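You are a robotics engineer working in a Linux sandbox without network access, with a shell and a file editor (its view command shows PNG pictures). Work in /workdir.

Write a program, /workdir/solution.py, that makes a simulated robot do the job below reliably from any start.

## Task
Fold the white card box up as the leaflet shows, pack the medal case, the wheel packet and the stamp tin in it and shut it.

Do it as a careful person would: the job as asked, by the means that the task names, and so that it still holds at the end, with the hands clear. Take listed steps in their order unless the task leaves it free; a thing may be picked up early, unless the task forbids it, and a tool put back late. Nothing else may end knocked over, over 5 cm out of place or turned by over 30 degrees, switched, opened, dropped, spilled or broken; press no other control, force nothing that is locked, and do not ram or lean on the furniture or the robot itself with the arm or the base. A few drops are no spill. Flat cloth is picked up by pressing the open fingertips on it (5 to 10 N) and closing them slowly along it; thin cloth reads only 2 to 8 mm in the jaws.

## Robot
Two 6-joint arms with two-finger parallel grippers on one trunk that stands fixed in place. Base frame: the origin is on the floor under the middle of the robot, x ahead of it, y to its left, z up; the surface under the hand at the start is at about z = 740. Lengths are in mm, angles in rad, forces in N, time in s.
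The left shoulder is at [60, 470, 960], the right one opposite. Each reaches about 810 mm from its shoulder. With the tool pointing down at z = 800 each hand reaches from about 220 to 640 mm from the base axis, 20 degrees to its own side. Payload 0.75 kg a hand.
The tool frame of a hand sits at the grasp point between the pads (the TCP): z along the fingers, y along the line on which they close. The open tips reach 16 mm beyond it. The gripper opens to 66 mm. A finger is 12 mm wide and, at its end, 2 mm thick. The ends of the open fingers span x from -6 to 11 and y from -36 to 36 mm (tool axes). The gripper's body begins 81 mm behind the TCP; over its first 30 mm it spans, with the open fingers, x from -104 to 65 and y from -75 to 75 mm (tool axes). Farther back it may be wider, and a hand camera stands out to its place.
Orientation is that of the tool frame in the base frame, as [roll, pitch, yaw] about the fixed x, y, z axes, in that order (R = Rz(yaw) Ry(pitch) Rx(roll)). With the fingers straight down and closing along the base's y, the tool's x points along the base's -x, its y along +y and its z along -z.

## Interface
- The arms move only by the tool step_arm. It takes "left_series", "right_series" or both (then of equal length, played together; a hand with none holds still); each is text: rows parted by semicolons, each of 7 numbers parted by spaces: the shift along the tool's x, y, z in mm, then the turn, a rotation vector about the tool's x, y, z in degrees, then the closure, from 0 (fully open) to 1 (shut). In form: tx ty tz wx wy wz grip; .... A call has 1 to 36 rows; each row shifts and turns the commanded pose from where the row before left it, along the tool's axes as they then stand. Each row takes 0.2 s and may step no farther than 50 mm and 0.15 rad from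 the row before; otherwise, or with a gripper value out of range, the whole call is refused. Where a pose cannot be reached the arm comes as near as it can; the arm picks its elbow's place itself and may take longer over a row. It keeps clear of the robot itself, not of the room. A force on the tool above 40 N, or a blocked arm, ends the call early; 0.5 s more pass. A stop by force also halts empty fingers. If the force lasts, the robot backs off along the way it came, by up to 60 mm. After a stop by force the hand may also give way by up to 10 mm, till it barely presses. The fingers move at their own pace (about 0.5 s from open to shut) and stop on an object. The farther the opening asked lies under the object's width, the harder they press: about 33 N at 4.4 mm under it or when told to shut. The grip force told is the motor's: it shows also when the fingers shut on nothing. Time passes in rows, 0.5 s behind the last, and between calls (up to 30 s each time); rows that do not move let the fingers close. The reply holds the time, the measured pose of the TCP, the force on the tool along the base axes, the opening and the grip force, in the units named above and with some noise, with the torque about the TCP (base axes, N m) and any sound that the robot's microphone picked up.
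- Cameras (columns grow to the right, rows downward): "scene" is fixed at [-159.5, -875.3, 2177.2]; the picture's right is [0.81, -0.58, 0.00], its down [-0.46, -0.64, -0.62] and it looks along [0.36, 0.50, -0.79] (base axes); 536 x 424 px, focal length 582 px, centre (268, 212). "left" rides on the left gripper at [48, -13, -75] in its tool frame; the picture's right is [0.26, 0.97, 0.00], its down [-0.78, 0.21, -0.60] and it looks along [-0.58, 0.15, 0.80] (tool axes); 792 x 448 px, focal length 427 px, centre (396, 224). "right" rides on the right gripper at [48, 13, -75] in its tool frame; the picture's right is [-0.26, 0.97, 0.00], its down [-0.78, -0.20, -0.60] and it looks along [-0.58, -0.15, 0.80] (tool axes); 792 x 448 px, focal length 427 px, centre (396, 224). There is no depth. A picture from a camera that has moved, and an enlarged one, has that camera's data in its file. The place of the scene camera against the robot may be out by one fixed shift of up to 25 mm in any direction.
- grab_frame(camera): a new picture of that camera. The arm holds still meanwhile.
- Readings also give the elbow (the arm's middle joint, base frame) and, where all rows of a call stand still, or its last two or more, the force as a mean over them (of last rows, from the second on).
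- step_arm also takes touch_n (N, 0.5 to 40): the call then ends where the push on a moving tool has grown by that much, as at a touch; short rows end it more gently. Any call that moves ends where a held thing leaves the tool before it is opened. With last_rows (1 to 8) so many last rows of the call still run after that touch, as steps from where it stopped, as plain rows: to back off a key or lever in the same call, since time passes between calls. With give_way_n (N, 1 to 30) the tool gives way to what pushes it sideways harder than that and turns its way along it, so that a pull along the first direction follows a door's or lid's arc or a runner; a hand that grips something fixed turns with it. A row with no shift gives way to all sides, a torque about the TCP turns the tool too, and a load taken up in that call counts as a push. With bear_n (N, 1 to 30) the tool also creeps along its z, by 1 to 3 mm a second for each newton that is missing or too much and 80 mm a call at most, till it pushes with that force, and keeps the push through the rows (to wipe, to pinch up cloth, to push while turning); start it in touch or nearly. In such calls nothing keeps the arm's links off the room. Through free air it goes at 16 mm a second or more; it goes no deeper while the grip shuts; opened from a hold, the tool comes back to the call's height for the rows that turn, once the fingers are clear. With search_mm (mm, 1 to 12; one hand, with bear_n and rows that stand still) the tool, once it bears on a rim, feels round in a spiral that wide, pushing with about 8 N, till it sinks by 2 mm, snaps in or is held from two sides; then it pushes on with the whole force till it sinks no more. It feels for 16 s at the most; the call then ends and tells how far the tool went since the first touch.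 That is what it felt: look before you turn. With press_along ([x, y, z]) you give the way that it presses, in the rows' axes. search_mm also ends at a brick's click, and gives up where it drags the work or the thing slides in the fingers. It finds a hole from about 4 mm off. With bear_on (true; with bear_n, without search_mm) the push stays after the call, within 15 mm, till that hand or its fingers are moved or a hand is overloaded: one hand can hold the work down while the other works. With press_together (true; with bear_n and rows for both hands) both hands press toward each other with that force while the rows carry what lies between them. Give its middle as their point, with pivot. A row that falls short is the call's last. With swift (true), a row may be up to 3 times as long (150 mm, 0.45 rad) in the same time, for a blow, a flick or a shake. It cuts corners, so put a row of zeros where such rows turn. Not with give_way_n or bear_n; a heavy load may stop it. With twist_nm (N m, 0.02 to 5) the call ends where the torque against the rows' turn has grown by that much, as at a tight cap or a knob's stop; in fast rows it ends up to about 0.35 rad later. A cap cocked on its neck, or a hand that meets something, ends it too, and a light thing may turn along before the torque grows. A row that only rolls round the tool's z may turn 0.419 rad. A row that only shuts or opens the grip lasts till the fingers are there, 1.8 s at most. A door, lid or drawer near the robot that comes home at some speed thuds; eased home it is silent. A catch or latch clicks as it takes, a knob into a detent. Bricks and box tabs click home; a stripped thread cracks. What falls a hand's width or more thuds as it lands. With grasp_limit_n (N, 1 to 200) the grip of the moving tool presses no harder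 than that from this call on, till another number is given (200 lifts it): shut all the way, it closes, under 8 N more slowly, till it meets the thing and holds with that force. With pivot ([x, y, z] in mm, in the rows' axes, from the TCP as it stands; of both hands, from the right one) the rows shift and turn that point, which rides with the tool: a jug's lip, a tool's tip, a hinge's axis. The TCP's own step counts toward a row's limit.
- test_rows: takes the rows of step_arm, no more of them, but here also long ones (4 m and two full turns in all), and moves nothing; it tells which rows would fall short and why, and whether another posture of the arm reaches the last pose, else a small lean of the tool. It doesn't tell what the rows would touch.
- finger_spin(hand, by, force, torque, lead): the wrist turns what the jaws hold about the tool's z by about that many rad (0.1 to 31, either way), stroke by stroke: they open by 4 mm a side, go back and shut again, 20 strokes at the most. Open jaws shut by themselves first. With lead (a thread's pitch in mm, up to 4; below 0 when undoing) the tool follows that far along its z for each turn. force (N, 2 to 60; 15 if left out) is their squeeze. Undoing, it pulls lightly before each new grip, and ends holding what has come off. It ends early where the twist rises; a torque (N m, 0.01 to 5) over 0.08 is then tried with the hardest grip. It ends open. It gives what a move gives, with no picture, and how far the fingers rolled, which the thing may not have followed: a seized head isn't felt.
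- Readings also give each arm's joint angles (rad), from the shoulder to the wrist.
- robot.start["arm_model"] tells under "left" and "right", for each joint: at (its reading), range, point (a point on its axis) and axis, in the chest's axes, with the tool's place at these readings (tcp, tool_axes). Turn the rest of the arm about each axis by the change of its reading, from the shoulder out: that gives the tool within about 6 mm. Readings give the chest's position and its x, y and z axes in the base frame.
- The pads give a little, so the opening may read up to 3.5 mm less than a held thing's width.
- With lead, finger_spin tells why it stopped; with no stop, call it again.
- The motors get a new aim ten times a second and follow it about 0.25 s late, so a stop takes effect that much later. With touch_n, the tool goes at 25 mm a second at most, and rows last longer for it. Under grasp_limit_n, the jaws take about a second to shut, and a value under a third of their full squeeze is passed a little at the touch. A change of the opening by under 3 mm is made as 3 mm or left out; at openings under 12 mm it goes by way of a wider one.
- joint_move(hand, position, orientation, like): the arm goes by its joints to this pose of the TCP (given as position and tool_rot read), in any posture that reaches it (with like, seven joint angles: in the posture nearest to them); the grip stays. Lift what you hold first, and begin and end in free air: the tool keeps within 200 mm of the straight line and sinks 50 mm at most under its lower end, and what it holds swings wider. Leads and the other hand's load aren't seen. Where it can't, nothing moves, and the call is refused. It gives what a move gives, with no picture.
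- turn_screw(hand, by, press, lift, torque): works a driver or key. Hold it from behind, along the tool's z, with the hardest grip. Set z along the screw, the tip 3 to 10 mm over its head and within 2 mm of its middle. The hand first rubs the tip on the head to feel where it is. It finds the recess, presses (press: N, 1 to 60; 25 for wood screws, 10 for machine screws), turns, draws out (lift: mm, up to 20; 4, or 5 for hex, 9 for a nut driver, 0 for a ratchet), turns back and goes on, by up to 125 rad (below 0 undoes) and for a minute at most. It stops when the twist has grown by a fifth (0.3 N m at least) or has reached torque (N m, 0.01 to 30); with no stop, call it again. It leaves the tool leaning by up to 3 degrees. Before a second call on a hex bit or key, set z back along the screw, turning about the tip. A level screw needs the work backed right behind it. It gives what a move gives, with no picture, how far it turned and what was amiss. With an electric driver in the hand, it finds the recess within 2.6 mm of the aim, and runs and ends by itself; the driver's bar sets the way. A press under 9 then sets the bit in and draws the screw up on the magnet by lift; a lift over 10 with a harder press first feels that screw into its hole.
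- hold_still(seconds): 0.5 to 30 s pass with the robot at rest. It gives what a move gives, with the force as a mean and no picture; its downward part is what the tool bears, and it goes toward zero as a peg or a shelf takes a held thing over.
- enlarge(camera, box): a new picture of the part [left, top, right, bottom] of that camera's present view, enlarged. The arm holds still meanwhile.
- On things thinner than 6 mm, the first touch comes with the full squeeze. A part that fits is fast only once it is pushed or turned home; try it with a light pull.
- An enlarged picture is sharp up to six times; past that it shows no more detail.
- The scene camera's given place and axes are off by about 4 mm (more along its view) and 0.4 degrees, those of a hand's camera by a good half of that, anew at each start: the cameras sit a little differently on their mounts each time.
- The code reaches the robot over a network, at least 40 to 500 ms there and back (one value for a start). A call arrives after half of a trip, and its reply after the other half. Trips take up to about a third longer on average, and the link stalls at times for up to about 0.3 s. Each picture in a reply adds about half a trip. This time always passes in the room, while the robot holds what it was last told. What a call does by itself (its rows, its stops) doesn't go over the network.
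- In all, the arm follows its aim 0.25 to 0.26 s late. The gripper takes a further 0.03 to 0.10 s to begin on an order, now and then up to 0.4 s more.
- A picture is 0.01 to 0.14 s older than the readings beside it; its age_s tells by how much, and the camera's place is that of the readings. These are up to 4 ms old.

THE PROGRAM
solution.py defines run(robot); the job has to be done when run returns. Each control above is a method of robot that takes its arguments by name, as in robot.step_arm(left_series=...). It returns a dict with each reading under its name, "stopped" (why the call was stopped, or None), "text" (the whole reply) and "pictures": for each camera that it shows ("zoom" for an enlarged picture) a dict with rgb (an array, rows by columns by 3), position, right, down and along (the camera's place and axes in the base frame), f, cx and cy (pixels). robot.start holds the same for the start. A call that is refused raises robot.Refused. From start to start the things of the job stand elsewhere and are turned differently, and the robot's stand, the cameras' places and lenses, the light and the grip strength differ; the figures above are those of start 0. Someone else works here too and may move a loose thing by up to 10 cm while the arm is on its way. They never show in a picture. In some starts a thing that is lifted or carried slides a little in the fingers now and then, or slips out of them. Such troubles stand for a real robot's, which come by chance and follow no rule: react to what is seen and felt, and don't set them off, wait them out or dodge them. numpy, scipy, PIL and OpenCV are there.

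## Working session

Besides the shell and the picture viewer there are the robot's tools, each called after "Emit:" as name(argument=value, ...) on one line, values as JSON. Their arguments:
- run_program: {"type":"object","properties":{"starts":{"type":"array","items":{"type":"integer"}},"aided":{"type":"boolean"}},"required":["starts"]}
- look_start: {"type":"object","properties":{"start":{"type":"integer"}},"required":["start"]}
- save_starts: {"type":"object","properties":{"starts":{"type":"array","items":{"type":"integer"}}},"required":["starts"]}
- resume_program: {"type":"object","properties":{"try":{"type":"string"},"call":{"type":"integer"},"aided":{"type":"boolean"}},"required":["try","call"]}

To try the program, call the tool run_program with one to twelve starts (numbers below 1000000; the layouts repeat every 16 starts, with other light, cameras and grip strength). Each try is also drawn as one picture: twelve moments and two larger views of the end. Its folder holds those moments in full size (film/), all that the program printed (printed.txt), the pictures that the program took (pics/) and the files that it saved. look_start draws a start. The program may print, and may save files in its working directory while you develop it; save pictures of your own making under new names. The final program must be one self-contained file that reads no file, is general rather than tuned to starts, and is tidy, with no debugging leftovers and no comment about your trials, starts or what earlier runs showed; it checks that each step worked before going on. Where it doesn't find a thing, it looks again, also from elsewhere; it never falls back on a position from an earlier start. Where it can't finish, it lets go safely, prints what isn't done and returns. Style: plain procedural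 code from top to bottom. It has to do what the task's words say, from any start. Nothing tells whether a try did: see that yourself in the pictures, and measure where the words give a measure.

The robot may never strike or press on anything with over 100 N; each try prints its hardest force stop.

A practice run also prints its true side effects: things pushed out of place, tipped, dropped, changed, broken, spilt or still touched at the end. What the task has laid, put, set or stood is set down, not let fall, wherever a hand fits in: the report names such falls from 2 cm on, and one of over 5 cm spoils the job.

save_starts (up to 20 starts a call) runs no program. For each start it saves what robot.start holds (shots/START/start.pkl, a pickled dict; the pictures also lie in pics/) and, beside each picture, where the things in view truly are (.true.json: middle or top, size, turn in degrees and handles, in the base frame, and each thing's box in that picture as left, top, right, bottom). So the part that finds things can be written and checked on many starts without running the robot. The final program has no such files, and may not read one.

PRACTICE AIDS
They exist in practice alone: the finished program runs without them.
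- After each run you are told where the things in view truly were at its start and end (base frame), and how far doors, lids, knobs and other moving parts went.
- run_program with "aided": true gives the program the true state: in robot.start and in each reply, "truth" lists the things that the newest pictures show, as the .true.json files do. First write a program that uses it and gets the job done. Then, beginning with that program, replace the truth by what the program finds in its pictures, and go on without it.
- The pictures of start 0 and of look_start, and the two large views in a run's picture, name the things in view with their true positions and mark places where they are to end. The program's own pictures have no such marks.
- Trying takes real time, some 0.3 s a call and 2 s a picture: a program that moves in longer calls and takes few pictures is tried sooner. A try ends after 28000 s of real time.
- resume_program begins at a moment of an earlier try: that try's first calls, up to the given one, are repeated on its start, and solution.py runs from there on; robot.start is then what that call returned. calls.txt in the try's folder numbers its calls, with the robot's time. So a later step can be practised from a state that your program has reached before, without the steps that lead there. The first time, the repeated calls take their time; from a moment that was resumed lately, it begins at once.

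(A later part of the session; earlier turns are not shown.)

Emit:
resume_program(try="063_start15", call=418, aided=true)

```text
start 15: the program ran to its end; ended at 1515 s after 67 calls; force stops 0; side effects: none; picture: runs/064_start15/film.png
truly, at the start (base frame, mm): white card box middle [417.0, 15.0, 741.0], turned 21.0 degrees; medal case middle [570.0, -329.0, 750.0], turned -107.0 degrees; white card box inside top [416.0, 17.0, 743.0], turned 21.0 degrees; wheel packet middle [283.0, 394.0, 750.0], turned -119.0 degrees; stamp tin middle [459.0, -278.0, 749.0], turned -36.0 degrees; white card box back wall middle [379.0, 114.0, 741.0], turned to -0.0 degrees (shut 90.0, open 0.0); white card box left back ear middle [276.0, 73.0, 741.0], turned to 0.0 degrees (shut 90.0, open 0.0); white card box left front ear middle [353.0, -125.0, 741.0], turned to -0.0 degrees (shut 90.0, open 0.0); white card box lid middle [342.0, 207.0, 741.0], turned to 0.0 degrees (shut 90.0, open 0.0); white card box left lid wing middle [248.0, 174.0, 741.0], turned to 0.0 degrees (shut 90.0, open 0.0); white card box left side middle [314.0, -25.0, 741.0], turned to 0.0 degrees (shut 90.0, open 0.0); white card box front wall middle [455.0, -83.0, 741.0], turned to -0.0 degrees (shut 90.0, open 0.0); white card box right back ear middle [482.0, 153.0, 741.0], turned to 0.0 degrees (shut 90.0, open 0.0); white card box wall top middle [465.0, -109.0, 741.0], turned to -0.0 degrees (shut 90.0, open 0.0); white card box inner wall middle [475.0, -134.0, 741.0], turned to 0.0 degrees (shut 90.0, open 0.0); white card box right lid wing middle [435.0, 247.0, 741.0], turned to 0.0 degrees (shut 90.0, open 0.0)
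truly, at the end (base frame, mm): white card box middle [504.0, -170.0, 741.0], turned 11.0 degrees; medal case middle [544.0, -180.0, 753.0], turned -79.0 degrees; white card box inside top [504.0, -168.0, 743.0], turned 11.0 degrees; wheel packet middle [497.0, -126.0, 753.0], turned -169.0 degrees; stamp tin middle [390.0, -319.0, 749.0], turned -37.0 degrees; white card box left lid wing middle [383.0, 14.0, 781.0], turned to 77.4 degrees (shut 90.0, open 0.0); white card box left side middle [420.0, -186.0, 766.0], turned to 91.6 degrees (shut 90.0, open 0.0); white card box left back ear middle [432.0, -101.0, 765.0], turned to 84.4 degrees (shut 90.0, open 0.0); white card box lid middle [467.0, 31.0, 762.0], turned to 9.5 degrees (shut 90.0, open 0.0); white card box back wall middle [485.0, -66.0, 743.0], turned to 3.8 degrees (shut 90.0, open 0.0); white card box lid flap middle [453.0, 108.0, 799.0], turned to 62.9 degrees (shut 90.0, open 0.0); white card box right lid wing middle [547.0, 44.0, 781.0], turned to 93.2 degrees (shut 90.0, open 0.0); white card box right back ear middle [548.0, -81.0, 765.0], turned to 86.6 degrees (shut 90.0, open 0.0); white card box inner wall middle [518.0, -243.0, 766.0], turned to 90.0 degrees (shut 90.0, open 0.0); white card box wall top middle [519.0, -247.0, 790.0], turned to 89.1 degrees (shut 90.0, open 0.0); white card box front wall middle [519.0, -250.0, 766.0], turned to 89.4 degrees (shut 90.0, open 0.0)
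truly, parts that move: white card box back wall turns from 90 (shut) to 0 (open) degrees: -0 at the start, -0 to 13.7 on the way, 3.8 at the end; white card box left back ear turns from 90 (shut) to 0 (open) degrees: 0 at the start, 0 to 84.7 on the way, 84.4 at the end; white card box left front ear turns from 90 (shut) to 0 (open) degrees: -0 at the start, -0 to -0 on the way, -0 at the end; white card box lid turns from 90 (shut) to 0 (open) degrees: 0 at the start, 0 to 21.4 on the way, 9.5 at the end; white card box left lid wing turns from 90 (shut) to 0 (open) degrees: 0 at the start, 0 to 77.5 on the way, 77.4 at the end; white card box left side turns from 90 (shut) to 0 (open) degrees: 0 at the start, 0 to 91.6 on the way, 91.6 at the end; white card box front wall turns from 90 (shut) to 0 (open) degrees: -0 at the start, -0 to 89.4 on the way, 89.4 at the end; white card box right back ear turns from 90 (shut) to 0 (open) degrees: 0 at the start, 0 to 86.8 on the way, 86.6 at the end
  box [429. -75.] 5 back=14 back ear+=87 back ear-=85 flap=63 front=89 front ear+=90 front ear-=90 inner=90 lid=9 side+=90 side-=89 top=89 wing+=93 wing-=78
stamp tin right 0 (0, 0, 0)
0.0/17N
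[-0.6 -0.1 -0.4] 0.0/17N
medal case right 1 (1, 10, 0)
53.6/12N
[-1.6 -0.9 -0.3] 53.6/12N
wheel packet left 21 (2, 20, 0)
39.2/10N
[-0.   1.1 -0.4] 39.2/11N
  box [429. -75.] 5 back=14 back ear+=87 back ear-=85 flap=63 front=89 front ear+=90 front ear-=90 inner=90 lid=9 side+=90 side-=89 top=89 wing+=93 wing-=78
saved a 1458.5
  plan right 9.7 (50, 1)
0.0/24N
  plan left 3.1 1
up 2/7/? 93/77 90/92 [0.1 2.4 2.3] [4.  2.1 2.7] [469. -48. 741.] 2.0 0
rest 2/7/63 93/77 ?/92 [0.9 0.  1.9] [4.  2.1 2.6] [469. -48. 741.] 2.0 0
saved b 1494.0
mid -0/2/89 93/77 ?/92 [4.4 2.7 3. ] [3.9 2.1 2.6] [ 489. -103.  741.] 6.0 0
b70 -0/0/94 93/77 ?/92 [-1.3 -3.4  6.6] [3.9 2.1 2.6] [ 500. -156.  741.] 9.0 0
b90 -0/2/94 93/77 ?/92 [-7.1 -6.3  4.2] [3.9 2.1 2.6] [ 504. -169.  741.] 10.0 0
saved c 1506.5
t58 1/6/85 93/77 ?/92 [-6.2 -3.8  1.3] [3.9 2.1 2.6] [ 504. -170.  741.] 10.0 0
t48 3/9/82 93/77 ?/92 [-6.7 -4.5  2.5] [3.9 2.1 2.6] [ 504. -170.  741.] 11.0 0
t38 4/10/63 93/77 ?/92 [-6.9 -4.5  1.3] [3.9 2.1 2.6] [ 504. -170.  741.] 11.0 0
saved d 1514.1
```

```bash
cd /workdir/dev; cat >> x_lib.py <<'E'
def corner_pinch(t,r,op=0,back=0):
    T=axes(lean(t,X),r*Y); return at(vec(-25,-78,28+back)-3*T[:,0],T,op)
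E
cat x_lib.py > x1.py; cat >> x1.py <<'E'
def run(robot):
    load(robot); B,F='left','right'; state['goods']={'stamp tin':vec(388,-324,-.655)}
    pack('stamp tin'); cheat(); save('a')
    b,l=state['folds']['back'],state['folds']['lid']
    o,sw=best(F,[(t,r) for t in(30,35,40,45) for r in(1,-1)],lambda o:[({},corner_pinch(*o,30,60))]+[({'back':90,'lid':a},corner_pinch(*o)) for a in(20,42)],list(W)+['front ear+','front ear-'])
    go(F,corner_pinch(*o,36,90)); move(F,corner_pinch(*o,36,40)); trim(F); move(F,corner_pinch(*o,36)); move(F,corner_pinch(*o)); print(opn(F)); state['cp']=o
    way=[(b,l,150,60,0),(20,30,143,62,0),(30,45,140,62,0),(40,55,140,60,0)]
    r,sw=best(B,(1,-1),lambda r:[({},lid_tip(*w,r,8)) for w in way]+[({},back_tip(bb,t,r)) for bb,t in((90,72),(90,25))],LID+['back ear+','back ear-']); state['r']=r
    go(B,lid_tip(b,l,210,60,0,r,-20)); move(B,lid_tip(b,l,175,60,0,r,14)); trim(B)
    move(B,lid_tip(*way[0],r,14),lid_tip(*way[1],r,8),*[lid_tip(*w,r) for w in way[2:]],step=5); peek('up',B,F)
    move(B,lid_tip(20,35,130,65,0,r,5),lid_tip(15,30,125,65,0,r,10),step=5); peek('rest',B,F); save('b')
    move(B,lid_tip(25,35,90,70,30,r),lid_tip(45,35,65,72,60,r),step=4); peek('mid',B,F)
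    move(B,back_tip(70,72,r,3),step=4); peek('b70',B,F)
    move(B,back_tip(90,70,r,5),step=4); peek('b90',B,F); snap(110,(0,0,40)); save('c')
    for t in(58,48):
        move(B,back_tip(90,t,r,4,dn=2),step=3); peek('t%d'%t,B,F); snap(110,(0,0,40))
    save('d')
E
./mk.sh x1.py 064 a; python3 dry.py v | grep -v '?'
```

```text
stamp tin right 0 (0, 0, 0)
0.0/0N
[-0. -0. -0.] 0.0/0N
  box [429. -75.] 5 back=14 back ear+=87 back ear-=85 flap=63 front=89 front ear+=90 front ear-=90 inner=90 lid=9 side+=90 side-=89 top=89 wing+=93 wing-=78
saved a 26.7
  plan right 33.4 (40, 1)

    with contextlib.redirect_stdout(out): g['run'](Fake())
                                          ~~~~~~~~^^^^^^^^
  File "/workdir/solution.py", line 1156, in run
    o,sw=best(F,[(t,r) for t in(30,35,40,45) for r in(1,-1)],lambda o:[({},corner_pinch(*o,30,60))]+[({'back':90,'lid':a},corner_pinch(*o)) for a in(20,42)],list(W)+['front ear+','front ear-'])
         ~~~~^^^^^^^^^^^^^^^^^^^^^^^^^^^^^^^^^^^^^^^^^^^^^^^^^^^^^^^^^^^^^^^^^^^^^^^^^^^^^^^^^^^^^^^^^^^^^^^^^^^^^^^^^^^^^^^^^^^^^^^^^^^^^^^^^^^^^^^^^^^^^^^^^^^^^^^^^^^^^^^^^^^^^^^^^^^^^^^^^^^^
  File "/workdir/solution.py", line 1115, in best
    c,o,sw=choose(hand,[(0,o) for o in opts],lambda o:[(p,standing({**state['folds'],**f},but=but)) for f,p in steps(o)],other); print('  plan',hand,'%.1f'%c,o); assert c<30; return o,sw
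                                                                                                                                                                         ^^^^
AssertionError

stamp tin right 0 (0, 0, 0)
0.0/0N
[-0. -0. -0.] 0.0/0N
  box [429. -75.] 5 back=14 back ear+=87 back ear-=85 flap=63 front=89 front ear+=90 front ear-=90 inner=90 lid=9 side+=90 side-=89 top=89 wing+=93 wing-=78
saved a 26.7
  plan right 33.4 (40, 1)
resume 064_start15 ['457', '1458.5', 's', 'step_arm'] 1458.5
```

```bash
cd /workdir/dev; sed -i "s/for a in(20,42)/for a in(20,34)/" x1.py; ./mk.sh x1.py 064 a; python3 dry.py v | grep  'plan\|dry\|Err'
```

```text
dry ok 73.1
  plan right 15.7 (35, -1)
  plan left 3.1 1resume 064_start15 ['457', '1458.5', 's', 'step_arm'] 1458.5
```

Emit:
resume_program(try="064_start15", call=457, aided=true)

```text
start 15: the program ran to its end; ended at 1546 s after 38 calls; force stops 0; side effects: sale box front is still touched; sale box inner is still touched; sale box back is still touched; sale box lid is still touched; sale box left dust is still touched; picture: runs/065_start15/film.png
truly, at the start (base frame, mm): white card box middle [417.0, 15.0, 741.0], turned 21.0 degrees; medal case middle [570.0, -329.0, 750.0], turned -107.0 degrees; white card box inside top [416.0, 17.0, 743.0], turned 21.0 degrees; wheel packet middle [283.0, 394.0, 750.0], turned -119.0 degrees; stamp tin middle [459.0, -278.0, 749.0], turned -36.0 degrees; white card box back wall middle [379.0, 114.0, 741.0], turned to -0.0 degrees (shut 90.0, open 0.0); white card box left back ear middle [276.0, 73.0, 741.0], turned to 0.0 degrees (shut 90.0, open 0.0); white card box left front ear middle [353.0, -125.0, 741.0], turned to -0.0 degrees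 (shut 90.0, open 0.0); white card box lid middle [342.0, 207.0, 741.0], turned to 0.0 degrees (shut 90.0, open 0.0); white card box left lid wing middle [248.0, 174.0, 741.0], turned to 0.0 degrees (shut 90.0, open 0.0); white card box left side middle [314.0, -25.0, 741.0], turned to 0.0 degrees (shut 90.0, open 0.0); white card box front wall middle [455.0, -83.0, 741.0], turned to -0.0 degrees (shut 90.0, open 0.0); white card box right back ear middle [482.0, 153.0, 741.0], turned to 0.0 degrees (shut 90.0, open 0.0); white card box wall top middle [465.0, -109.0, 741.0], turned to -0.0 degrees (shut 90.0, open 0.0); white card box inner wall middle [475.0, -134.0, 741.0], turned to 0.0 degrees (shut 90.0, open 0.0); white card box right lid wing middle [435.0, 247.0, 741.0], turned to 0.0 degrees (shut 90.0, open 0.0)
truly, at the end (base frame, mm): white card box middle [433.0, -73.0, 741.0], turned 3.0 degrees; medal case middle [474.0, -89.0, 753.0], turned -87.0 degrees; white card box inside top [433.0, -72.0, 743.0], turned 3.0 degrees; wheel packet middle [432.0, -31.0, 753.0], turned -176.0 degrees; stamp tin middle [402.0, -94.0, 752.0], turned 4.0 degrees; white card box wall top middle [438.0, -152.0, 790.0], turned to 89.5 degrees (shut 90.0, open 0.0); white card box inner wall middle [438.0, -148.0, 766.0], turned to 91.0 degrees (shut 90.0, open 0.0); white card box front wall middle [438.0, -155.0, 766.0], turned to 89.6 degrees (shut 90.0, open 0.0); white card box lid middle [431.0, -42.0, 846.0], turned to 44.0 degrees (shut 90.0, open 0.0); white card box back wall middle [428.0, 9.0, 766.0], turned to 88.2 degrees (shut 90.0, open 0.0); white card box left back ear middle [369.0, 1.0, 766.0], turned to 89.4 degrees (shut 90.0, open 0.0); white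 card box right back ear middle [488.0, 8.0, 765.0], turned to 89.5 degrees (shut 90.0, open 0.0); white card box left side middle [346.0, -79.0, 766.0], turned to 89.2 degrees (shut 90.0, open 0.0); white card box right lid wing middle [513.0, -53.0, 836.0], turned to 93.2 degrees (shut 90.0, open 0.0); white card box left lid wing middle [336.0, -59.0, 840.0], turned to 42.0 degrees (shut 90.0, open 0.0); white card box right side middle [519.0, -68.0, 766.0], turned to 90.4 degrees (shut 90.0, open 0.0)
truly, parts that move: white card box back wall turns from 90 (shut) to 0 (open) degrees: -0 at the start, -0 to 90.5 on the way, 88.2 at the end; white card box left back ear turns from 90 (shut) to 0 (open) degrees: 0 at the start, 0 to 90.1 on the way, 89.4 at the end; white card box left front ear turns from 90 (shut) to 0 (open) degrees: -0 at the start, -0 to -0 on the way, -0 at the end; white card box lid turns from 90 (shut) to 0 (open) degrees: 0 at the start, 0 to 65 on the way, 44 at the end; white card box left lid wing turns from 90 (shut) to 0 (open) degrees: 0 at the start, 0 to 77.5 on the way, 42 at the end; white card box left side turns from 90 (shut) to 0 (open) degrees: 0 at the start, 0 to 89.2 on the way, 89.2 at the end; white card box front wall turns from 90 (shut) to 0 (open) degrees: -0 at the start, -0 to 89.7 on the way, 89.6 at the end; white card box right back ear turns from 90 (shut) to 0 (open) degrees: 0 at the start, 0 to 90.1 on the way, 89.5 at the end
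stamp tin right 0 (0, 0, 0)
45.4/9N
[-0.7  0.   3. ] 45.4/10N
  box [429. -75.] 5 back=14 back ear+=87 back ear-=85 flap=63 front=89 front ear+=90 front ear-=90 inner=90 lid=9 side+=90 side-=89 top=89 wing+=93 wing-=78
saved a 1490.5
  plan right 15.7 (35, -1)
8.4/30N
  plan left 3.1 1
up 29/65/63 93/78 90/89 [ 2.6  4.3 -3.1] [ 0.3 -1.4 -0.3] [430. -71. 741.] 4.0 0
rest 10/32/63 93/78 90/89 [ 0.  -0.4 -0.8] [ 0.3 -1.3 -0.3] [430. -71. 741.] 4.0 0
saved b 1527.8
mid 28/57/63 93/77 ?/89 [ 3.7  3.4 -1.6] [ 0.3 -1.3 -0.3] [430. -71. 741.] 4.0 0
b70 64/43/63 93/77 90/89 [13.4  4.5  8.8] [ 1.2 -2.8 -0.2] [431. -73. 741.] 4.0 0
b90 90/30/63 93/75 90/89 [ 5.5 -3.5 11.1] [ 1.3 -2.9 -0.2] [431. -73. 741.] 4.0 0
saved c 1540.2
t58 90/30/63 93/74 90/89 [ 1.2 -2.4 11.7] [ 1.4 -3.  -0.2] [432. -73. 741.] 4.0 0
t48 88/44/63 93/42 90/89 [ 1.9 -2.4 10.1] [ 2.1 -3.4 -0.2] [433. -73. 741.] 3.0 0
saved d 1545.6
```

```bash
cd /workdir/dev; cat sheet.py; ls ../runs/065*/pics ../runs/065*/film; python3 sheet.py 065 zoom 3 500
```

```text
import sys,glob
from PIL import Image, ImageDraw
# usage: sheet.py RUNPREFIX pattern [cols] [width] [indices]
d=sorted(glob.glob('/workdir/runs/'+sys.argv[1]+'*'))[0]
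fs=sorted(glob.glob(d+'/pics/*'+sys.argv[2]+'*.png'))
cols=int(sys.argv[3]) if len(sys.argv)>3 else 2; w=int(sys.argv[4]) if len(sys.argv)>4 else 600
if len(sys.argv)>5: fs=eval('fs['+sys.argv[5]+']') if ':' in sys.argv[5] else [fs[int(i)] for i in sys.argv[5].split(',')]
ims=[Image.open(f).convert('RGB') for f in fs]; ims=[i.resize((w,int(i.height*w/i.width)),Image.LANCZOS) for i in ims]
h=max(i.height for i in ims); S=Image.new('RGB',(cols*w,h*((len(ims)+cols-1)//cols)))
for k,i in enumerate(ims):
    ImageDraw.Draw(i).text((4,4),fs[k].split('/')[-1],fill=(255,255,0)); S.paste(i,(k%cols*w,k//cols*h))
S.save('/workdir/pics/s.png'); print(len(ims),S.size)
../runs/065_start15/film:
00_1352s.png
01_1425s.png
02_1491s.png
03_1521s.png
04_1528s.png
05_1534s.png
06_1534s.png
07_1539s.png
08_1540s.png
09_1543s.png
10_1546s.png
11_1546s.png

../runs/065_start15/pics:
537_scene.json
537_scene.png
546_scene.json
546_scene.png
548_scene.json
548_scene.png
550_scene.json
550_scene.png
552_scene.json
552_scene.png
554_scene.json
554_scene.png
555_zoom.json
555_zoom.png
557_scene.json
557_scene.png
558_zoom.json
558_zoom.png
560_scene.json
560_scene.png
561_zoom.json
561_zoom.png
3 (1500, 395)
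```

View /workdir/pics/s.png

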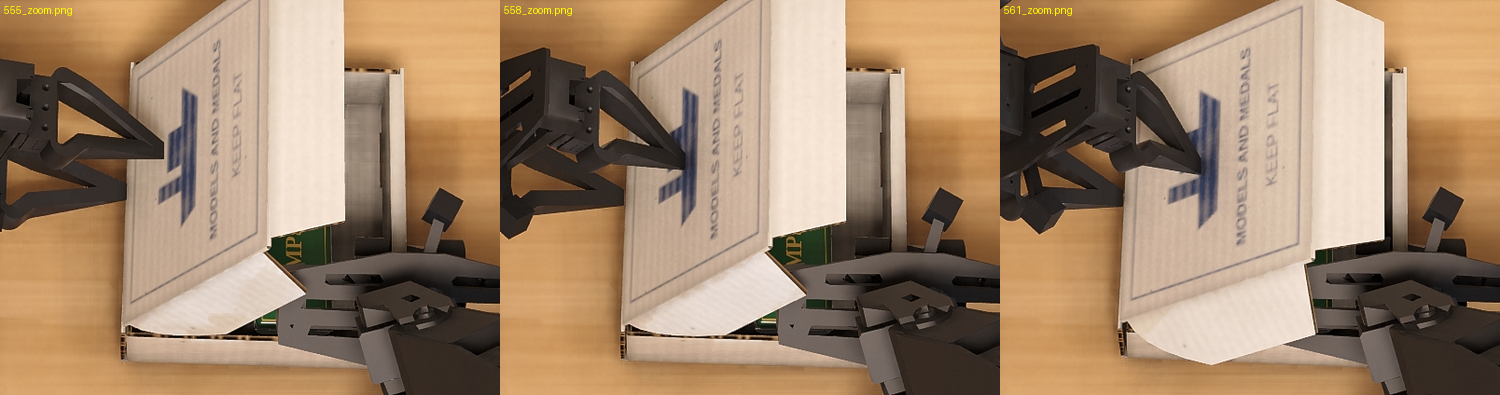

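```bash
cd /workdir/dev; cat >> x_lib.py <<'E'
def front_tip(y,z,t,r,f=0,dn=0):
    T=axes(lean(t,Y),r*Y); return at(vec(0,y-2,z)-3.5*T[:,0],T,0,f*Y-dn*UP)
E
cat x_lib.py > x1.py; cat >> x1.py <<'E'
def run(robot):
    load(robot); B,F='left','right'; r=state['r']; o=state['cp']
    still(25); move(B,back_tip(90,70,r),back_tip(70,72,r),back_tip(50,74,r),step=4); p=back_tip(50,74,r); move(B,(p[0]+vec(0,50,10),*p[1:])); peek('rest',B); trim(B)
    move(F,corner_pinch(*o,36)); move(F,corner_pinch(*o,36,60)); go(F,front_tip(-130,90,45,1)); move(F,front_tip(-92,42,45,1)); trim(F); move(F,front_tip(-83,42,45,1)); peek('stop',F); save('a')
    move(B,back_tip(50,74,r),back_tip(70,72,r,2),step=4); peek('b70',B,F)
    both(4,**{B:[back_tip(90,68,r,4)],F:[front_tip(-83,42,45,1,3)]}); peek('b90',B,F)
    for t in(55,46,37,28):
        move(B,back_tip(90,t,r,4,dn=2),step=3); peek('t%d'%t,B,F); snap(110,(0,0,40))
    save('b')
E
./mk.sh x1.py 065 c; python3 dry.py
```

```text
dry ok 53.399999999999984resume 065_start15 ['487', '1540.2', 's', 'step_arm'] 1540.2
```

Emit:
resume_program(try="065_start15", call=487, aided=true)

```text
start 15: the program ran to its end; ended at 1603 s after 26 calls; force stops 0; side effects: sale box front is still touched; sale box lid is still touched; picture: runs/066_start15/film.png
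truly, at the start (base frame, mm): white card box middle [417.0, 15.0, 741.0], turned 21.0 degrees; medal case middle [570.0, -329.0, 750.0], turned -107.0 degrees; white card box inside top [416.0, 17.0, 743.0], turned 21.0 degrees; wheel packet middle [283.0, 394.0, 750.0], turned -119.0 degrees; stamp tin middle [459.0, -278.0, 749.0], turned -36.0 degrees; white card box back wall middle [379.0, 114.0, 741.0], turned to -0.0 degrees (shut 90.0, open 0.0); white card box left back ear middle [276.0, 73.0, 741.0], turned to 0.0 degrees (shut 90.0, open 0.0); white card box left front ear middle [353.0, -125.0, 741.0], turned to -0.0 degrees (shut 90.0, open 0.0); white card box lid middle [342.0, 207.0, 741.0], turned to 0.0 degrees (shut 90.0, open 0.0); white card box left lid wing middle [248.0, 174.0, 741.0], turned to 0.0 degrees (shut 90.0, open 0.0); white card box left side middle [314.0, -25.0, 741.0], turned to 0.0 degrees (shut 90.0, open 0.0); white card box front wall middle [455.0, -83.0, 741.0], turned to -0.0 degrees (shut 90.0, open 0.0); white card box right back ear middle [482.0, 153.0, 741.0], turned to 0.0 degrees (shut 90.0, open 0.0); white card box wall top middle [465.0, -109.0, 741.0], turned to -0.0 degrees (shut 90.0, open 0.0); white card box inner wall middle [475.0, -134.0, 741.0], turned to 0.0 degrees (shut 90.0, open 0.0); white card box right lid wing middle [435.0, 247.0, 741.0], turned to 0.0 degrees (shut 90.0, open 0.0)
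truly, at the end (base frame, mm): white card box middle [452.0, -84.0, 741.0], turned 3.0 degrees; medal case middle [491.0, -107.0, 753.0], turned -89.0 degrees; white card box inside top [452.0, -82.0, 743.0], turned 3.0 degrees; wheel packet middle [450.0, -45.0, 753.0], turned -178.0 degrees; stamp tin middle [418.0, -109.0, 752.0], turned 2.0 degrees; white card box wall top middle [456.0, -161.0, 789.0], turned to 89.6 degrees (shut 90.0, open 0.0); white card box front wall middle [456.0, -165.0, 766.0], turned to 90.5 degrees (shut 90.0, open 0.0); white card box inner wall middle [456.0, -158.0, 766.0], turned to 89.5 degrees (shut 90.0, open 0.0); white card box lid middle [451.0, -55.0, 846.0], turned to 41.5 degrees (shut 90.0, open 0.0); white card box left front ear middle [398.0, -164.0, 766.0], turned to 90.7 degrees (shut 90.0, open 0.0); white card box back wall middle [448.0, -3.0, 766.0], turned to 91.1 degrees (shut 90.0, open 0.0); white card box left back ear middle [388.0, -14.0, 766.0], turned to 102.5 degrees (shut 90.0, open 0.0); white card box right back ear middle [508.0, -8.0, 765.0], turned to 102.7 degrees (shut 90.0, open 0.0); white card box left lid wing middle [364.0, -74.0, 836.0], turned to 73.9 degrees (shut 90.0, open 0.0); white card box right lid wing middle [532.0, -66.0, 836.0], turned to 93.2 degrees (shut 90.0, open 0.0); white card box lid flap middle [454.0, -125.0, 897.0], turned to 62.9 degrees (shut 90.0, open 0.0)
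truly, parts that move: white card box back wall turns from 90 (shut) to 0 (open) degrees: -0 at the start, -0 to 91.1 on the way, 91.1 at the end; white card box left back ear turns from 90 (shut) to 0 (open) degrees: 0 at the start, 0 to 102.5 on the way, 102.5 at the end; white card box left front ear turns from 90 (shut) to 0 (open) degrees: -0 at the start, -0 to 90.7 on the way, 90.7 at the end; white card box lid turns from 90 (shut) to 0 (open) degrees: 0 at the start, 0 to 75.1 on the way, 41.5 at the end; white card box left lid wing turns from 90 (shut) to 0 (open) degrees: 0 at the start, 0 to 77.5 on the way, 73.9 at the end; white card box left side turns from 90 (shut) to 0 (open) degrees: 0 at the start, 0 to 89.2 on the way, 89 at the end; white card box front wall turns from 90 (shut) to 0 (open) degrees: -0 at the start, -0 to 90.5 on the way, 90.5 at the end; white card box right back ear turns from 90 (shut) to 0 (open) degrees: 0 at the start, 0 to 102.7 on the way, 102.7 at the end
rest 50/40/63 93/74 90/89 [ 1.5  0.7 -0.6] [432. -73. 741.] 4.0 0
stop 49/40/63 93/74 90/89 [ 1.7 -2.   0.2] [432. -72. 741.] 4.0 0
saved a 1586.1
b70 72/43/63 ?/74 90/89 [ 1.7 -2.6  4. ] [ 1.7 -1.9  0.2] [432. -72. 741.] 5.0 0
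b90 ?/41/63 ?/74 ?/89 [ 0.6 -1.3  2.4] [1.1 0.6 0.8] [431. -70. 741.] 5.0 0
t55 ?/41/63 ?/74 ?/89 [-3.5 -1.3 -0.4] [1.1 0.6 0.8] [431. -70. 741.] 5.0 0
t46 91/42/63 93/74 90/89 [4.1 1.3 6.2] [ 4.1 -3.4  0.5] [438. -74. 741.] 4.0 0
t37 91/42/63 93/74 90/89 [11.6  1.5 13.5] [ 8.  -9.7  0.5] [446. -80. 741.] 3.0 0
t28 91/42/63 93/74 90/89 [17.8  2.1 22.1] [ 10.4 -14.1  -0. ] [452. -84. 741.] 3.0 0
saved b 1602.1
```

```bash
cd /workdir/dev; python3 sheet.py 066 zoom 4 400
```

```text
4 (1600, 316)
```

View /workdir/pics/s.png

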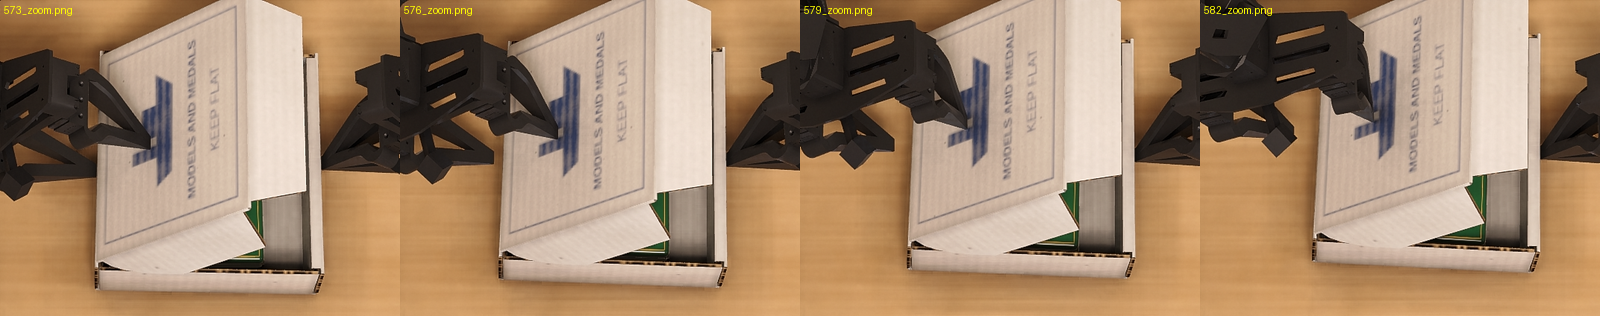

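```bash
cd /workdir/dev; python3 - <<'E'
s=open('x_lib.py').read()
s=s.replace("        move(P,*[arc(c,0) for c in np.linspace(top,low,8)],step=5); a=low;","        still(25); move(P,*[arc(c,0) for c in np.linspace(top,low,8)],step=5); a=low;")
s+='''
def back_tip(b,t,r,f=0,rad=36,dn=0,op=66):
    p,_,i=outside('back',b,rad,0); T=axes(lean(t,-Y),r*Y); up=-r*T[:,1]
    return at(p+op/2*up-3.5*T[:,0],T,op,f*i-dn*UP)
'''
open('x_lib.py','w').write(s)
E
cat x_lib.py > x1.py; cat >> x1.py <<'E'
def run(robot):
    load(robot); B,F='left','right'
    state['folds'].update(back=0,lid=0); over('wing-',[152],[(-112,y) for y in(195,215,240)],[vec(x,y,0) for x in(0,30,-20) for y in(150,170)],2,low=70)
    state['folds'].update(back=0,lid=0); over('flap',[168],[(x,314) for x in(0,-30,30)],[vec(x,y,0) for x in(0,) for y in(150,170)],3,low=70); save('a')
    b,l=state['folds']['back'],state['folds']['lid']
    o,sw=best(F,[(t,r) for t in(30,35,40,45) for r in(1,-1)],lambda o:[({},corner_pinch(*o,30,60))]+[({'back':90,'lid':a},corner_pinch(*o)) for a in(20,34)],list(W)+['front ear+','front ear-'])
    go(F,corner_pinch(*o,36,90)); move(F,corner_pinch(*o,36,40)); trim(F); move(F,corner_pinch(*o,36)); move(F,corner_pinch(*o)); print(opn(F)); state['cp']=o
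    way=[(b,l,150,60,0),(15,25,143,62,0),(22,40,140,62,0),(28,52,140,60,0)]
    r=1; state['r']=r
    go(B,lid_tip(b,l,210,60,0,r,-30)); move(B,lid_tip(b,l,175,60,0,r,12)); trim(B)
    move(B,lid_tip(*way[0],r,12),lid_tip(*way[1],r,8),*[lid_tip(*w,r) for w in way[2:]],step=5); peek('up',B,F)
    move(B,lid_tip(30,40,70,65,0,r),lid_tip(45,30,10,65,0,r),step=4); peek('mid',B,F)
    move(B,back_tip(50,62,r,op=0),back_tip(70,60,r,3,op=0),step=4); peek('b70',B,F)
    move(B,back_tip(90,60,r,5,op=0),step=4); peek('b90',B,F); save('b')
    still(25); move(B,back_tip(90,60,r,op=0),back_tip(70,60,r,op=0),back_tip(40,60,r,op=0),step=4); peek('rest',B); trim(B)
    move(F,corner_pinch(*o,36)); move(F,corner_pinch(*o,36,60)); go(F,front_tip(-130,90,45,1)); move(F,front_tip(-92,42,45,1)); trim(F); move(F,front_tip(-83,42,45,1))
    both(4,**{B:[back_tip(65,60,r,2,op=0),back_tip(90,58,r,4,op=0)],F:[front_tip(-83,42,45,1,3)]}); peek('b90',B,F); save('c')
    for t in(56,46,37,28):
        move(B,back_tip(90,t,r,4,dn=2),step=3); peek('t%d'%t,B,F)
    snap(110,(0,0,40)); save('d')
    for t in(20,13,8):
        move(B,back_tip(90,t,r,4,dn=4),step=3); peek('t%d'%t,B,F); snap(110,(0,0,40))
    save('e')
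E
./mk.sh x1.py 065 a; python3 dry.py v | grep 'cost\|plan\|dry\|Err'
```

```text
dry ok 218.8
wing- cost 15.4 right (-112, 215) [ 0.59  0.34 -0.73] [ 30. 170.   0.] [ 0.17  0.   -0.98] 1.4
flap cost 14.0 left (30, 314) [-0.13 -0.22 -0.97] [  0. 150.   0.] [ 0.37  0.21 -0.91] 0.8
  plan right 15.7 (35, -1)resume 065_start15 ['470', '1490.5', 's', 'step_arm'] 1490.5
```

Emit:
resume_program(try="065_start15", call=470, aided=true)

```text
start 15: the program ran to its end; ended at 1724 s after 67 calls; force stops 2, the hardest at 47 N; side effects: sale box front is still touched; picture: runs/067_start15/film.png
truly, at the start (base frame, mm): white card box middle [417.0, 15.0, 741.0], turned 21.0 degrees; medal case middle [570.0, -329.0, 750.0], turned -107.0 degrees; white card box inside top [416.0, 17.0, 743.0], turned 21.0 degrees; wheel packet middle [283.0, 394.0, 750.0], turned -119.0 degrees; stamp tin middle [459.0, -278.0, 749.0], turned -36.0 degrees; white card box back wall middle [379.0, 114.0, 741.0], turned to -0.0 degrees (shut 90.0, open 0.0); white card box left back ear middle [276.0, 73.0, 741.0], turned to 0.0 degrees (shut 90.0, open 0.0); white card box left front ear middle [353.0, -125.0, 741.0], turned to -0.0 degrees (shut 90.0, open 0.0); white card box lid middle [342.0, 207.0, 741.0], turned to 0.0 degrees (shut 90.0, open 0.0); white card box left lid wing middle [248.0, 174.0, 741.0], turned to 0.0 degrees (shut 90.0, open 0.0); white card box left side middle [314.0, -25.0, 741.0], turned to 0.0 degrees (shut 90.0, open 0.0); white card box front wall middle [455.0, -83.0, 741.0], turned to -0.0 degrees (shut 90.0, open 0.0); white card box right back ear middle [482.0, 153.0, 741.0], turned to 0.0 degrees (shut 90.0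, open 0.0); white card box wall top middle [465.0, -109.0, 741.0], turned to -0.0 degrees (shut 90.0, open 0.0); white card box inner wall middle [475.0, -134.0, 741.0], turned to 0.0 degrees (shut 90.0, open 0.0); white card box right lid wing middle [435.0, 247.0, 741.0], turned to 0.0 degrees (shut 90.0, open 0.0)
truly, at the end (base frame, mm): white card box middle [428.0, -62.0, 741.0], turned 5.0 degrees; medal case middle [470.0, -77.0, 753.0], turned -85.0 degrees; white card box inside top [428.0, -60.0, 743.0], turned 5.0 degrees; wheel packet middle [425.0, -20.0, 753.0], turned -174.0 degrees; stamp tin middle [398.0, -84.0, 752.0], turned 6.0 degrees; white card box wall top middle [436.0, -140.0, 790.0], turned to 89.5 degrees (shut 90.0, open 0.0); white card box front wall middle [436.0, -143.0, 766.0], turned to 89.4 degrees (shut 90.0, open 0.0); white card box inner wall middle [435.0, -136.0, 766.0], turned to 89.6 degrees (shut 90.0, open 0.0); white card box left front ear middle [378.0, -145.0, 766.0], turned to 89.6 degrees (shut 90.0, open 0.0); white card box left back ear middle [361.0, 13.0, 766.0], turned to 84.6 degrees (shut 90.0, open 0.0); white card box right back ear middle [480.0, 23.0, 765.0], turned to 86.7 degrees (shut 90.0, open 0.0); white card box back wall middle [418.0, 43.0, 742.0], turned to 2.1 degrees (shut 90.0, open 0.0); white card box left side middle [342.0, -70.0, 766.0], turned to 89.2 degrees (shut 90.0, open 0.0); white card box right side middle [514.0, -54.0, 766.0], turned to 90.3 degrees (shut 90.0, open 0.0); white card box lid middle [409.0, 143.0, 752.0], turned to 4.7 degrees (shut 90.0, open 0.0); white card box left lid wing middle [326.0, 136.0, 771.0], turned to 86.0 degrees (shut 90.0, open 0.0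)
truly, parts that move: white card box back wall turns from 90 (shut) to 0 (open) degrees: -0 at the start, -0 to 3 on the way, 2.1 at the end; white card box left back ear turns from 90 (shut) to 0 (open) degrees: 0 at the start, 0 to 84.7 on the way, 84.6 at the end; white card box left front ear turns from 90 (shut) to 0 (open) degrees: -0 at the start, -0 to 89.6 on the way, 89.6 at the end; white card box lid turns from 90 (shut) to 0 (open) degrees: 0 at the start, 0 to 9.3 on the way, 4.7 at the end; white card box left lid wing turns from 90 (shut) to 0 (open) degrees: 0 at the start, 0 to 144 on the way, 86 at the end; white card box left side turns from 90 (shut) to 0 (open) degrees: 0 at the start, 0 to 89.2 on the way, 89.2 at the end; white card box front wall turns from 90 (shut) to 0 (open) degrees: -0 at the start, -0 to 89.5 on the way, 89.4 at the end; white card box right back ear turns from 90 (shut) to 0 (open) degrees: 0 at the start, 0 to 86.8 on the way, 86.7 at the end
wing- cost 15.4 right (-112, 215) [ 0.59  0.34 -0.73] [ 30. 170.   0.] [ 0.17  0.   -0.98] 1.3
   102:102/0 127:118/0 152:144/0 rest 86/0 (array([428., -71.]), 5.0)
  box [429. -75.] 5 back ear+=87 back ear-=85 flap=63 front=89 front ear+=90 front ear-=90 inner=90 lid=5 side+=90 side-=89 top=89 wing+=93 wing-=86
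flap cost 14.0 left (30, 314) [-0.13 -0.22 -0.97] [  0. 150.   0.] [ 0.37  0.21 -0.91] 0.8
   97:96/0 132:133/0 168:166/0 rest 98/0 (array([428., -71.]), 5.0)
  box [429. -75.] 5 back ear+=87 back ear-=85 flap=98 front=89 front ear+=90 front ear-=90 inner=90 lid=5 side+=90 side-=89 top=89 wing+=93 wing-=86
saved a 1626.5
  plan right 20.2 (35, 1)
8.4/30N
  !stop t=1643 stopped in row 7 (left hand): the force on the tool passed its limit at 46 N (the readings are from after the stop); the commanded pose is now the measured one [('l', array([-8,  4, 18]))]
  !stop t=1645 stopped in row 9 (left hand): the force on the tool passed its limit at 47 N (the readings are from after the stop); the commanded pose is now the measured one [('l', array([ 0, -1,  1]))]
up 3/6/98 93/86 90/89 [-0. -0. -0.] [-0.2  1.1  1.3] [428. -68. 742.] 5.0 0
mid 3/5/98 93/86 90/89 [ 4.7 -1.5  7.3] [0.5 0.3 1.3] [429. -69. 742.] 5.0 0
b70 2/5/98 93/86 90/89 [-2.7 -6.1 10.8] [0.5 0.3 1.3] [429. -69. 742.] 5.0 0
b90 2/5/98 93/86 90/89 [-7.7 -9.  11.8] [0.5 0.3 1.3] [429. -69. 742.] 5.0 0
saved b 1663.7
rest 0/4/98 93/86 90/89 [ 4.  -1.5  8.4] [429. -69. 742.] 5.0 0
b90 2/5/? 93/86 90/89 [-7.1 -6.6  2.2] [-1.2  8.2  3.8] [428. -62. 741.] 5.0 0
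saved c 1707.1
t56 2/5/98 ?/86 90/89 [-10.6  -5.5  -2.3] [-1.3  8.2  3.8] [428. -62. 741.] 5.0 0
t46 2/5/98 ?/86 90/89 [-9.2 -5.1 -0.5] [-1.3  8.3  3.8] [428. -62. 741.] 5.0 0
t37 2/5/98 ?/86 90/89 [-8.7 -5.  -2.1] [-1.3  8.3  3.8] [428. -62. 741.] 5.0 0
t28 2/5/98 ?/86 90/89 [-7.9 -3.6 -3.8] [-1.3  8.3  3.8] [428. -62. 741.] 5.0 0
saved d 1716.8
t20 2/5/? 93/86 90/89 [-7.7 -3.1 -6.4] [-1.3  8.3  3.8] [428. -62. 741.] 5.0 0
t13 2/5/98 93/86 90/89 [-8.8 -2.8 -7.5] [-1.3  8.3  3.8] [428. -62. 741.] 5.0 0
t8 2/5/? 93/86 90/89 [-8.5 -2.6 -8.3] [-1.3  8.4  3.8] [428. -62. 741.] 5.0 0
saved e 1723.5
```

```bash
cd /workdir/dev; python3 sheet.py 067 zoom 4 400
```

```text
4 (1600, 316)
```

View /workdir/pics/s.png

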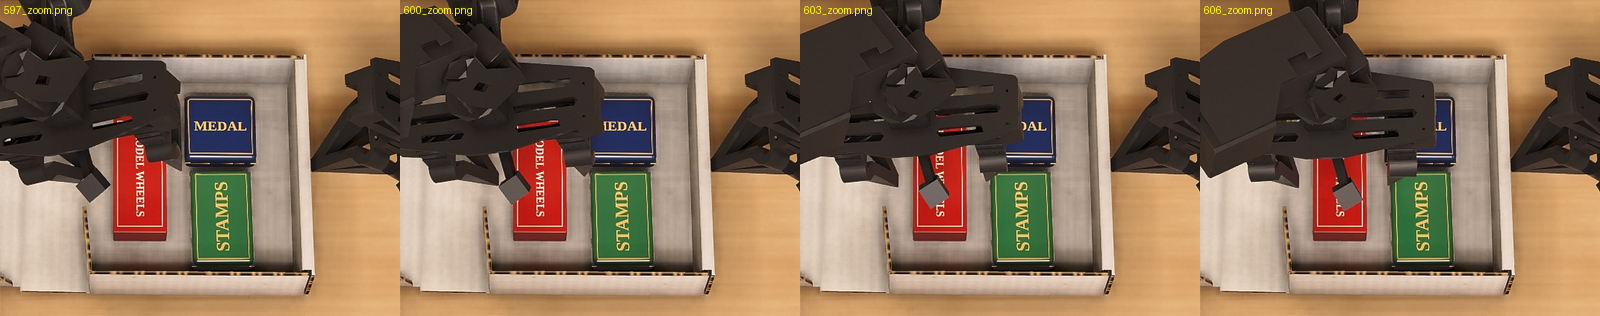

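```bash
cd /workdir/dev; cat x_lib.py > x1.py; cat >> x1.py <<'E'
def wing_pinch(b,l,r,op=0,back=0,t=48):
    Q,o=panel_frames({'back':b,'lid':l})['lid']; T=Q@axes(lean(t,-Y),r*X)
    return at(o+Q@vec(-81.9,222,20)-back*T[:,2]-3*T[:,0],T,op)
def run(robot):
    load(robot); B,F='left','right'
    b,l=2,5
    o,sw=best(F,[(t,r) for t in(30,35,40,45) for r in(1,-1)],lambda o:[({},corner_pinch(*o,30,60))]+[({'back':90,'lid':a},corner_pinch(*o)) for a in(20,34)],list(W)+['front ear+','front ear-'])
    go(F,corner_pinch(*o,36,90)); move(F,corner_pinch(*o,36,40)); trim(F); move(F,corner_pinch(*o,36)); move(F,corner_pinch(*o)); print(opn(F)); state['cp']=o
    way=[(b,l),(15,15),(30,22),(45,25)]
    r,sw=best(B,(1,-1),lambda r:[({},wing_pinch(*w,r)) for w in way],LID,sw)
    go(B,wing_pinch(b,l,r,36,90)); move(B,wing_pinch(b,l,r,36,45)); trim(B); move(B,wing_pinch(b,l,r,36)); move(B,wing_pinch(b,l,r)); print(opn(B))
    move(B,*[wing_pinch(*w,r) for w in way],step=6); peek('wing',B,F); still(20)
    move(B,wing_pinch(27,15,r),step=6); move(B,wing_pinch(27,15,r,36)); move(B,wing_pinch(27,15,r,36,70)); peek('rest',B); b,l=[truth()[1][k] for k in A[:2]]
    way=[(b,l,140,65,0),(35,30,120,65,0),(42,40,90,62,0)]
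    r=1; state['r']=r
    go(B,lid_tip(b,l,260,60,0,r,-30)); move(B,lid_tip(b,l,190,65,0,r,20)); trim(B)
    move(B,lid_tip(*way[0],r,15),lid_tip(*way[1],r,3),*[lid_tip(*w,r) for w in way[2:]],step=5); peek('up',B,F)
    move(B,lid_tip(50,30,10,62,0,r),step=4); peek('mid',B,F)
    move(B,back_tip(55,62,r,op=0),back_tip(70,60,r,3,op=0),step=4); peek('b70',B,F)
    move(B,back_tip(90,60,r,5,op=0),step=4); peek('b90',B,F); save('b')
    if truth()[1].get('back',90)<60: return
    still(25); move(B,back_tip(90,60,r,op=0),back_tip(70,60,r,op=0),back_tip(40,60,r,op=0),step=4); peek('rest',B); trim(B)
    move(F,corner_pinch(*o,36)); move(F,corner_pinch(*o,36,60)); go(F,front_tip(-130,90,45,1)); move(F,front_tip(-92,42,45,1)); trim(F); move(F,front_tip(-83,42,45,1))
    both(4,**{B:[back_tip(65,60,r,2,op=0),back_tip(90,58,r,4,op=0)],F:[front_tip(-83,42,45,1,3)]}); peek('b90',B,F); save('c')
    for t in(56,46,37,28):
        move(B,back_tip(90,t,r,4,dn=2),step=3); peek('t%d'%t,B,F)
    snap(110,(0,0,40)); save('d')
    for t in(20,13,8):
        move(B,back_tip(90,t,r,4,dn=4),step=3); peek('t%d'%t,B,F); snap(110,(0,0,40))
    save('e')
E
./mk.sh x1.py 067 a; python3 dry.py v | grep 'cost\|plan\|dry\|Err'
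```

```text
  plan right 20.2 (35, 1)
  plan left 7.5 -1
  File "/workdir/dev/dry.py", line 32, in <module>
KeyError: 'back'
  plan right 20.2 (35, 1)
  plan left 7.5 -1resume 067_start15 ['493', '1626.5', 's', 'step_arm'] 1626.5
```

```bash
cd /workdir/dev; sed -i "s/b,l=\[truth()\[1\]\[k\] for k in A\[:2\]\]/b,l=[truth()[1].get(k,20) for k in A[:2]]/" x1.py; ./mk.sh x1.py 067 a; python3 dry.py v | grep 'cost\|plan\|dry\|Err'
```

```text
dry ok 123.19999999999999
  plan right 20.2 (35, 1)
  plan left 7.5 -1resume 067_start15 ['493', '1626.5', 's', 'step_arm'] 1626.5
```

Emit:
resume_program(try="067_start15", call=493, aided=true)

```text
start 15: the program ran to its end; ended at 1770 s after 54 calls; force stops 0; side effects: sale box front is still touched; sale box back is still touched; sale box lid is still touched; picture: runs/068_start15/film.png
truly, at the start (base frame, mm): white card box middle [417.0, 15.0, 741.0], turned 21.0 degrees; medal case middle [570.0, -329.0, 750.0], turned -107.0 degrees; white card box inside top [416.0, 17.0, 743.0], turned 21.0 degrees; wheel packet middle [283.0, 394.0, 750.0], turned -119.0 degrees; stamp tin middle [459.0, -278.0, 749.0], turned -36.0 degrees; white card box back wall middle [379.0, 114.0, 741.0], turned to -0.0 degrees (shut 90.0, open 0.0); white card box left back ear middle [276.0, 73.0, 741.0], turned to 0.0 degrees (shut 90.0, open 0.0); white card box left front ear middle [353.0, -125.0, 741.0], turned to -0.0 degrees (shut 90.0, open 0.0); white card box lid middle [342.0, 207.0, 741.0], turned to 0.0 degrees (shut 90.0, open 0.0); white card box left lid wing middle [248.0, 174.0, 741.0], turned to 0.0 degrees (shut 90.0, open 0.0); white card box left side middle [314.0, -25.0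, 741.0], turned to 0.0 degrees (shut 90.0, open 0.0); white card box front wall middle [455.0, -83.0, 741.0], turned to -0.0 degrees (shut 90.0, open 0.0); white card box right back ear middle [482.0, 153.0, 741.0], turned to 0.0 degrees (shut 90.0, open 0.0); white card box wall top middle [465.0, -109.0, 741.0], turned to -0.0 degrees (shut 90.0, open 0.0); white card box inner wall middle [475.0, -134.0, 741.0], turned to 0.0 degrees (shut 90.0, open 0.0); white card box right lid wing middle [435.0, 247.0, 741.0], turned to 0.0 degrees (shut 90.0, open 0.0)
truly, at the end (base frame, mm): white card box middle [435.0, -70.0, 741.0], turned 5.0 degrees; white card box inside top [435.0, -69.0, 743.0], turned 5.0 degrees; white card box wall top middle [442.0, -148.0, 789.0], turned to 90.5 degrees (shut 90.0, open 0.0); white card box front wall middle [443.0, -151.0, 766.0], turned to 90.5 degrees (shut 90.0, open 0.0); white card box inner wall middle [442.0, -144.0, 766.0], turned to 88.6 degrees (shut 90.0, open 0.0); white card box lid flap middle [441.0, -138.0, 763.0], turned to 98.1 degrees (shut 90.0, open 0.0); white card box back wall middle [428.0, 11.0, 766.0], turned to 90.5 degrees (shut 90.0, open 0.0); white card box lid middle [435.0, -66.0, 786.0], turned to 92.1 degrees (shut 90.0, open 0.0); white card box left front ear middle [385.0, -153.0, 766.0], turned to 90.0 degrees (shut 90.0, open 0.0); white card box left back ear middle [369.0, 2.0, 766.0], turned to 90.4 degrees (shut 90.0, open 0.0); white card box left lid wing middle [353.0, -75.0, 767.0], turned to 87.8 degrees (shut 90.0, open 0.0); white card box right lid wing middle [516.0, -61.0, 767.0], turned to 93.1 degrees (shut 90.0, open 0.0); white card box left side middle [349.0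, -78.0, 766.0], turned to 89.5 degrees (shut 90.0, open 0.0); white card box right side middle [521.0, -62.0, 766.0], turned to 90.3 degrees (shut 90.0, open 0.0); leaflet middle [720.0, -14.0, 873.0], turned -76.0 degrees
truly, parts that move: white card box back wall turns from 90 (shut) to 0 (open) degrees: -0 at the start, -0 to 90.6 on the way, 90.5 at the end; white card box left back ear turns from 90 (shut) to 0 (open) degrees: 0 at the start, 0 to 90.5 on the way, 90.4 at the end; white card box left front ear turns from 90 (shut) to 0 (open) degrees: -0 at the start, -0 to 90 on the way, 90 at the end; white card box lid turns from 90 (shut) to 0 (open) degrees: 0 at the start, 0 to 92.1 on the way, 92.1 at the end; white card box left lid wing turns from 90 (shut) to 0 (open) degrees: 0 at the start, 0 to 144 on the way, 87.8 at the end; white card box left side turns from 90 (shut) to 0 (open) degrees: 0 at the start, 0 to 89.5 on the way, 89.5 at the end; white card box front wall turns from 90 (shut) to 0 (open) degrees: -0 at the start, -0 to 90.5 on the way, 90.5 at the end; white card box right back ear turns from 90 (shut) to 0 (open) degrees: 0 at the start, 0 to 90 on the way, 90 at the end
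  plan right 20.2 (35, 1)
8.6/30N
  plan left 7.5 -1
1.8/30N
wing ?/28/98 93/90 90/89 [ 1.6 -0.3 -1. ] [ 1.6 -0.3  1.5] [430. -69. 744.] 5.0 2
rest 13/10/98 ?/86 90/89 [1.8 0.2 1.5] [428. -68. 741.] 5.0 0
up 41/38/98 93/86 ?/89 [ 4.5  5.8 -3.2] [0.6 1.3 1.3] [428. -68. 742.] 5.0 0
mid 42/25/98 93/86 ?/89 [ 8.3  8.5 -3.1] [0.7 1.2 1.3] [429. -68. 742.] 5.0 0
b70 56/15/98 93/86 90/89 [18.2  9.7  5.1] [ 4.4 -4.8  1.2] [435. -74. 741.] 4.0 0
b90 ?/15/98 ?/86 90/89 [17.5  3.  11.2] [ 4.4 -4.7  1.2] [435. -74. 741.] 4.0 0
saved b 1709.7
rest 51/14/? 93/86 90/89 [ 1.5  1.2 -1. ] [434. -74. 741.] 4.0 0
b90 ?/15/98 ?/86 90/89 [4.3 1.5 2.3] [-0.2  3.1  1. ] [434. -68. 741.] 5.0 0
saved c 1753.1
t56 90/41/98 ?/86 90/89 [-1.4 -1.2 -0.7] [ 1.2  0.1 -0. ] [435. -70. 741.] 6.0 0
t46 91/51/98 ?/87 ?/89 [-1.4 -0.7  0.5] [1.  0.5 0.1] [435. -70. 741.] 6.0 0
t37 90/62/98 ?/87 ?/89 [-0.9 -1.2  1. ] [0.9 0.6 0.1] [435. -70. 741.] 6.0 0
t28 90/72/98 ?/87 ?/89 [-0.7 -1.5  0.2] [0.9 0.6 0.1] [435. -70. 741.] 6.0 0
saved d 1762.8
t20 90/83/98 93/88 90/89 [-1.8 -1.2 -1.9] [ 0.8  0.8 -0.1] [434. -70. 741.] 5.0 0
t13 90/89/98 93/88 90/89 [-1.7 -1.  -0.4] [ 0.7  0.9 -0.1] [434. -70. 741.] 5.0 0
t8 90/92/98 93/88 90/90 [-0.4 -1.6  1.5] [ 1.2  0.3 -0.1] [435. -70. 741.] 5.0 0
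saved e 1769.4
```

```bash
cd /workdir/dev; python3 sheet.py 068 zoom 4 400
```

```text
4 (1600, 316)
```

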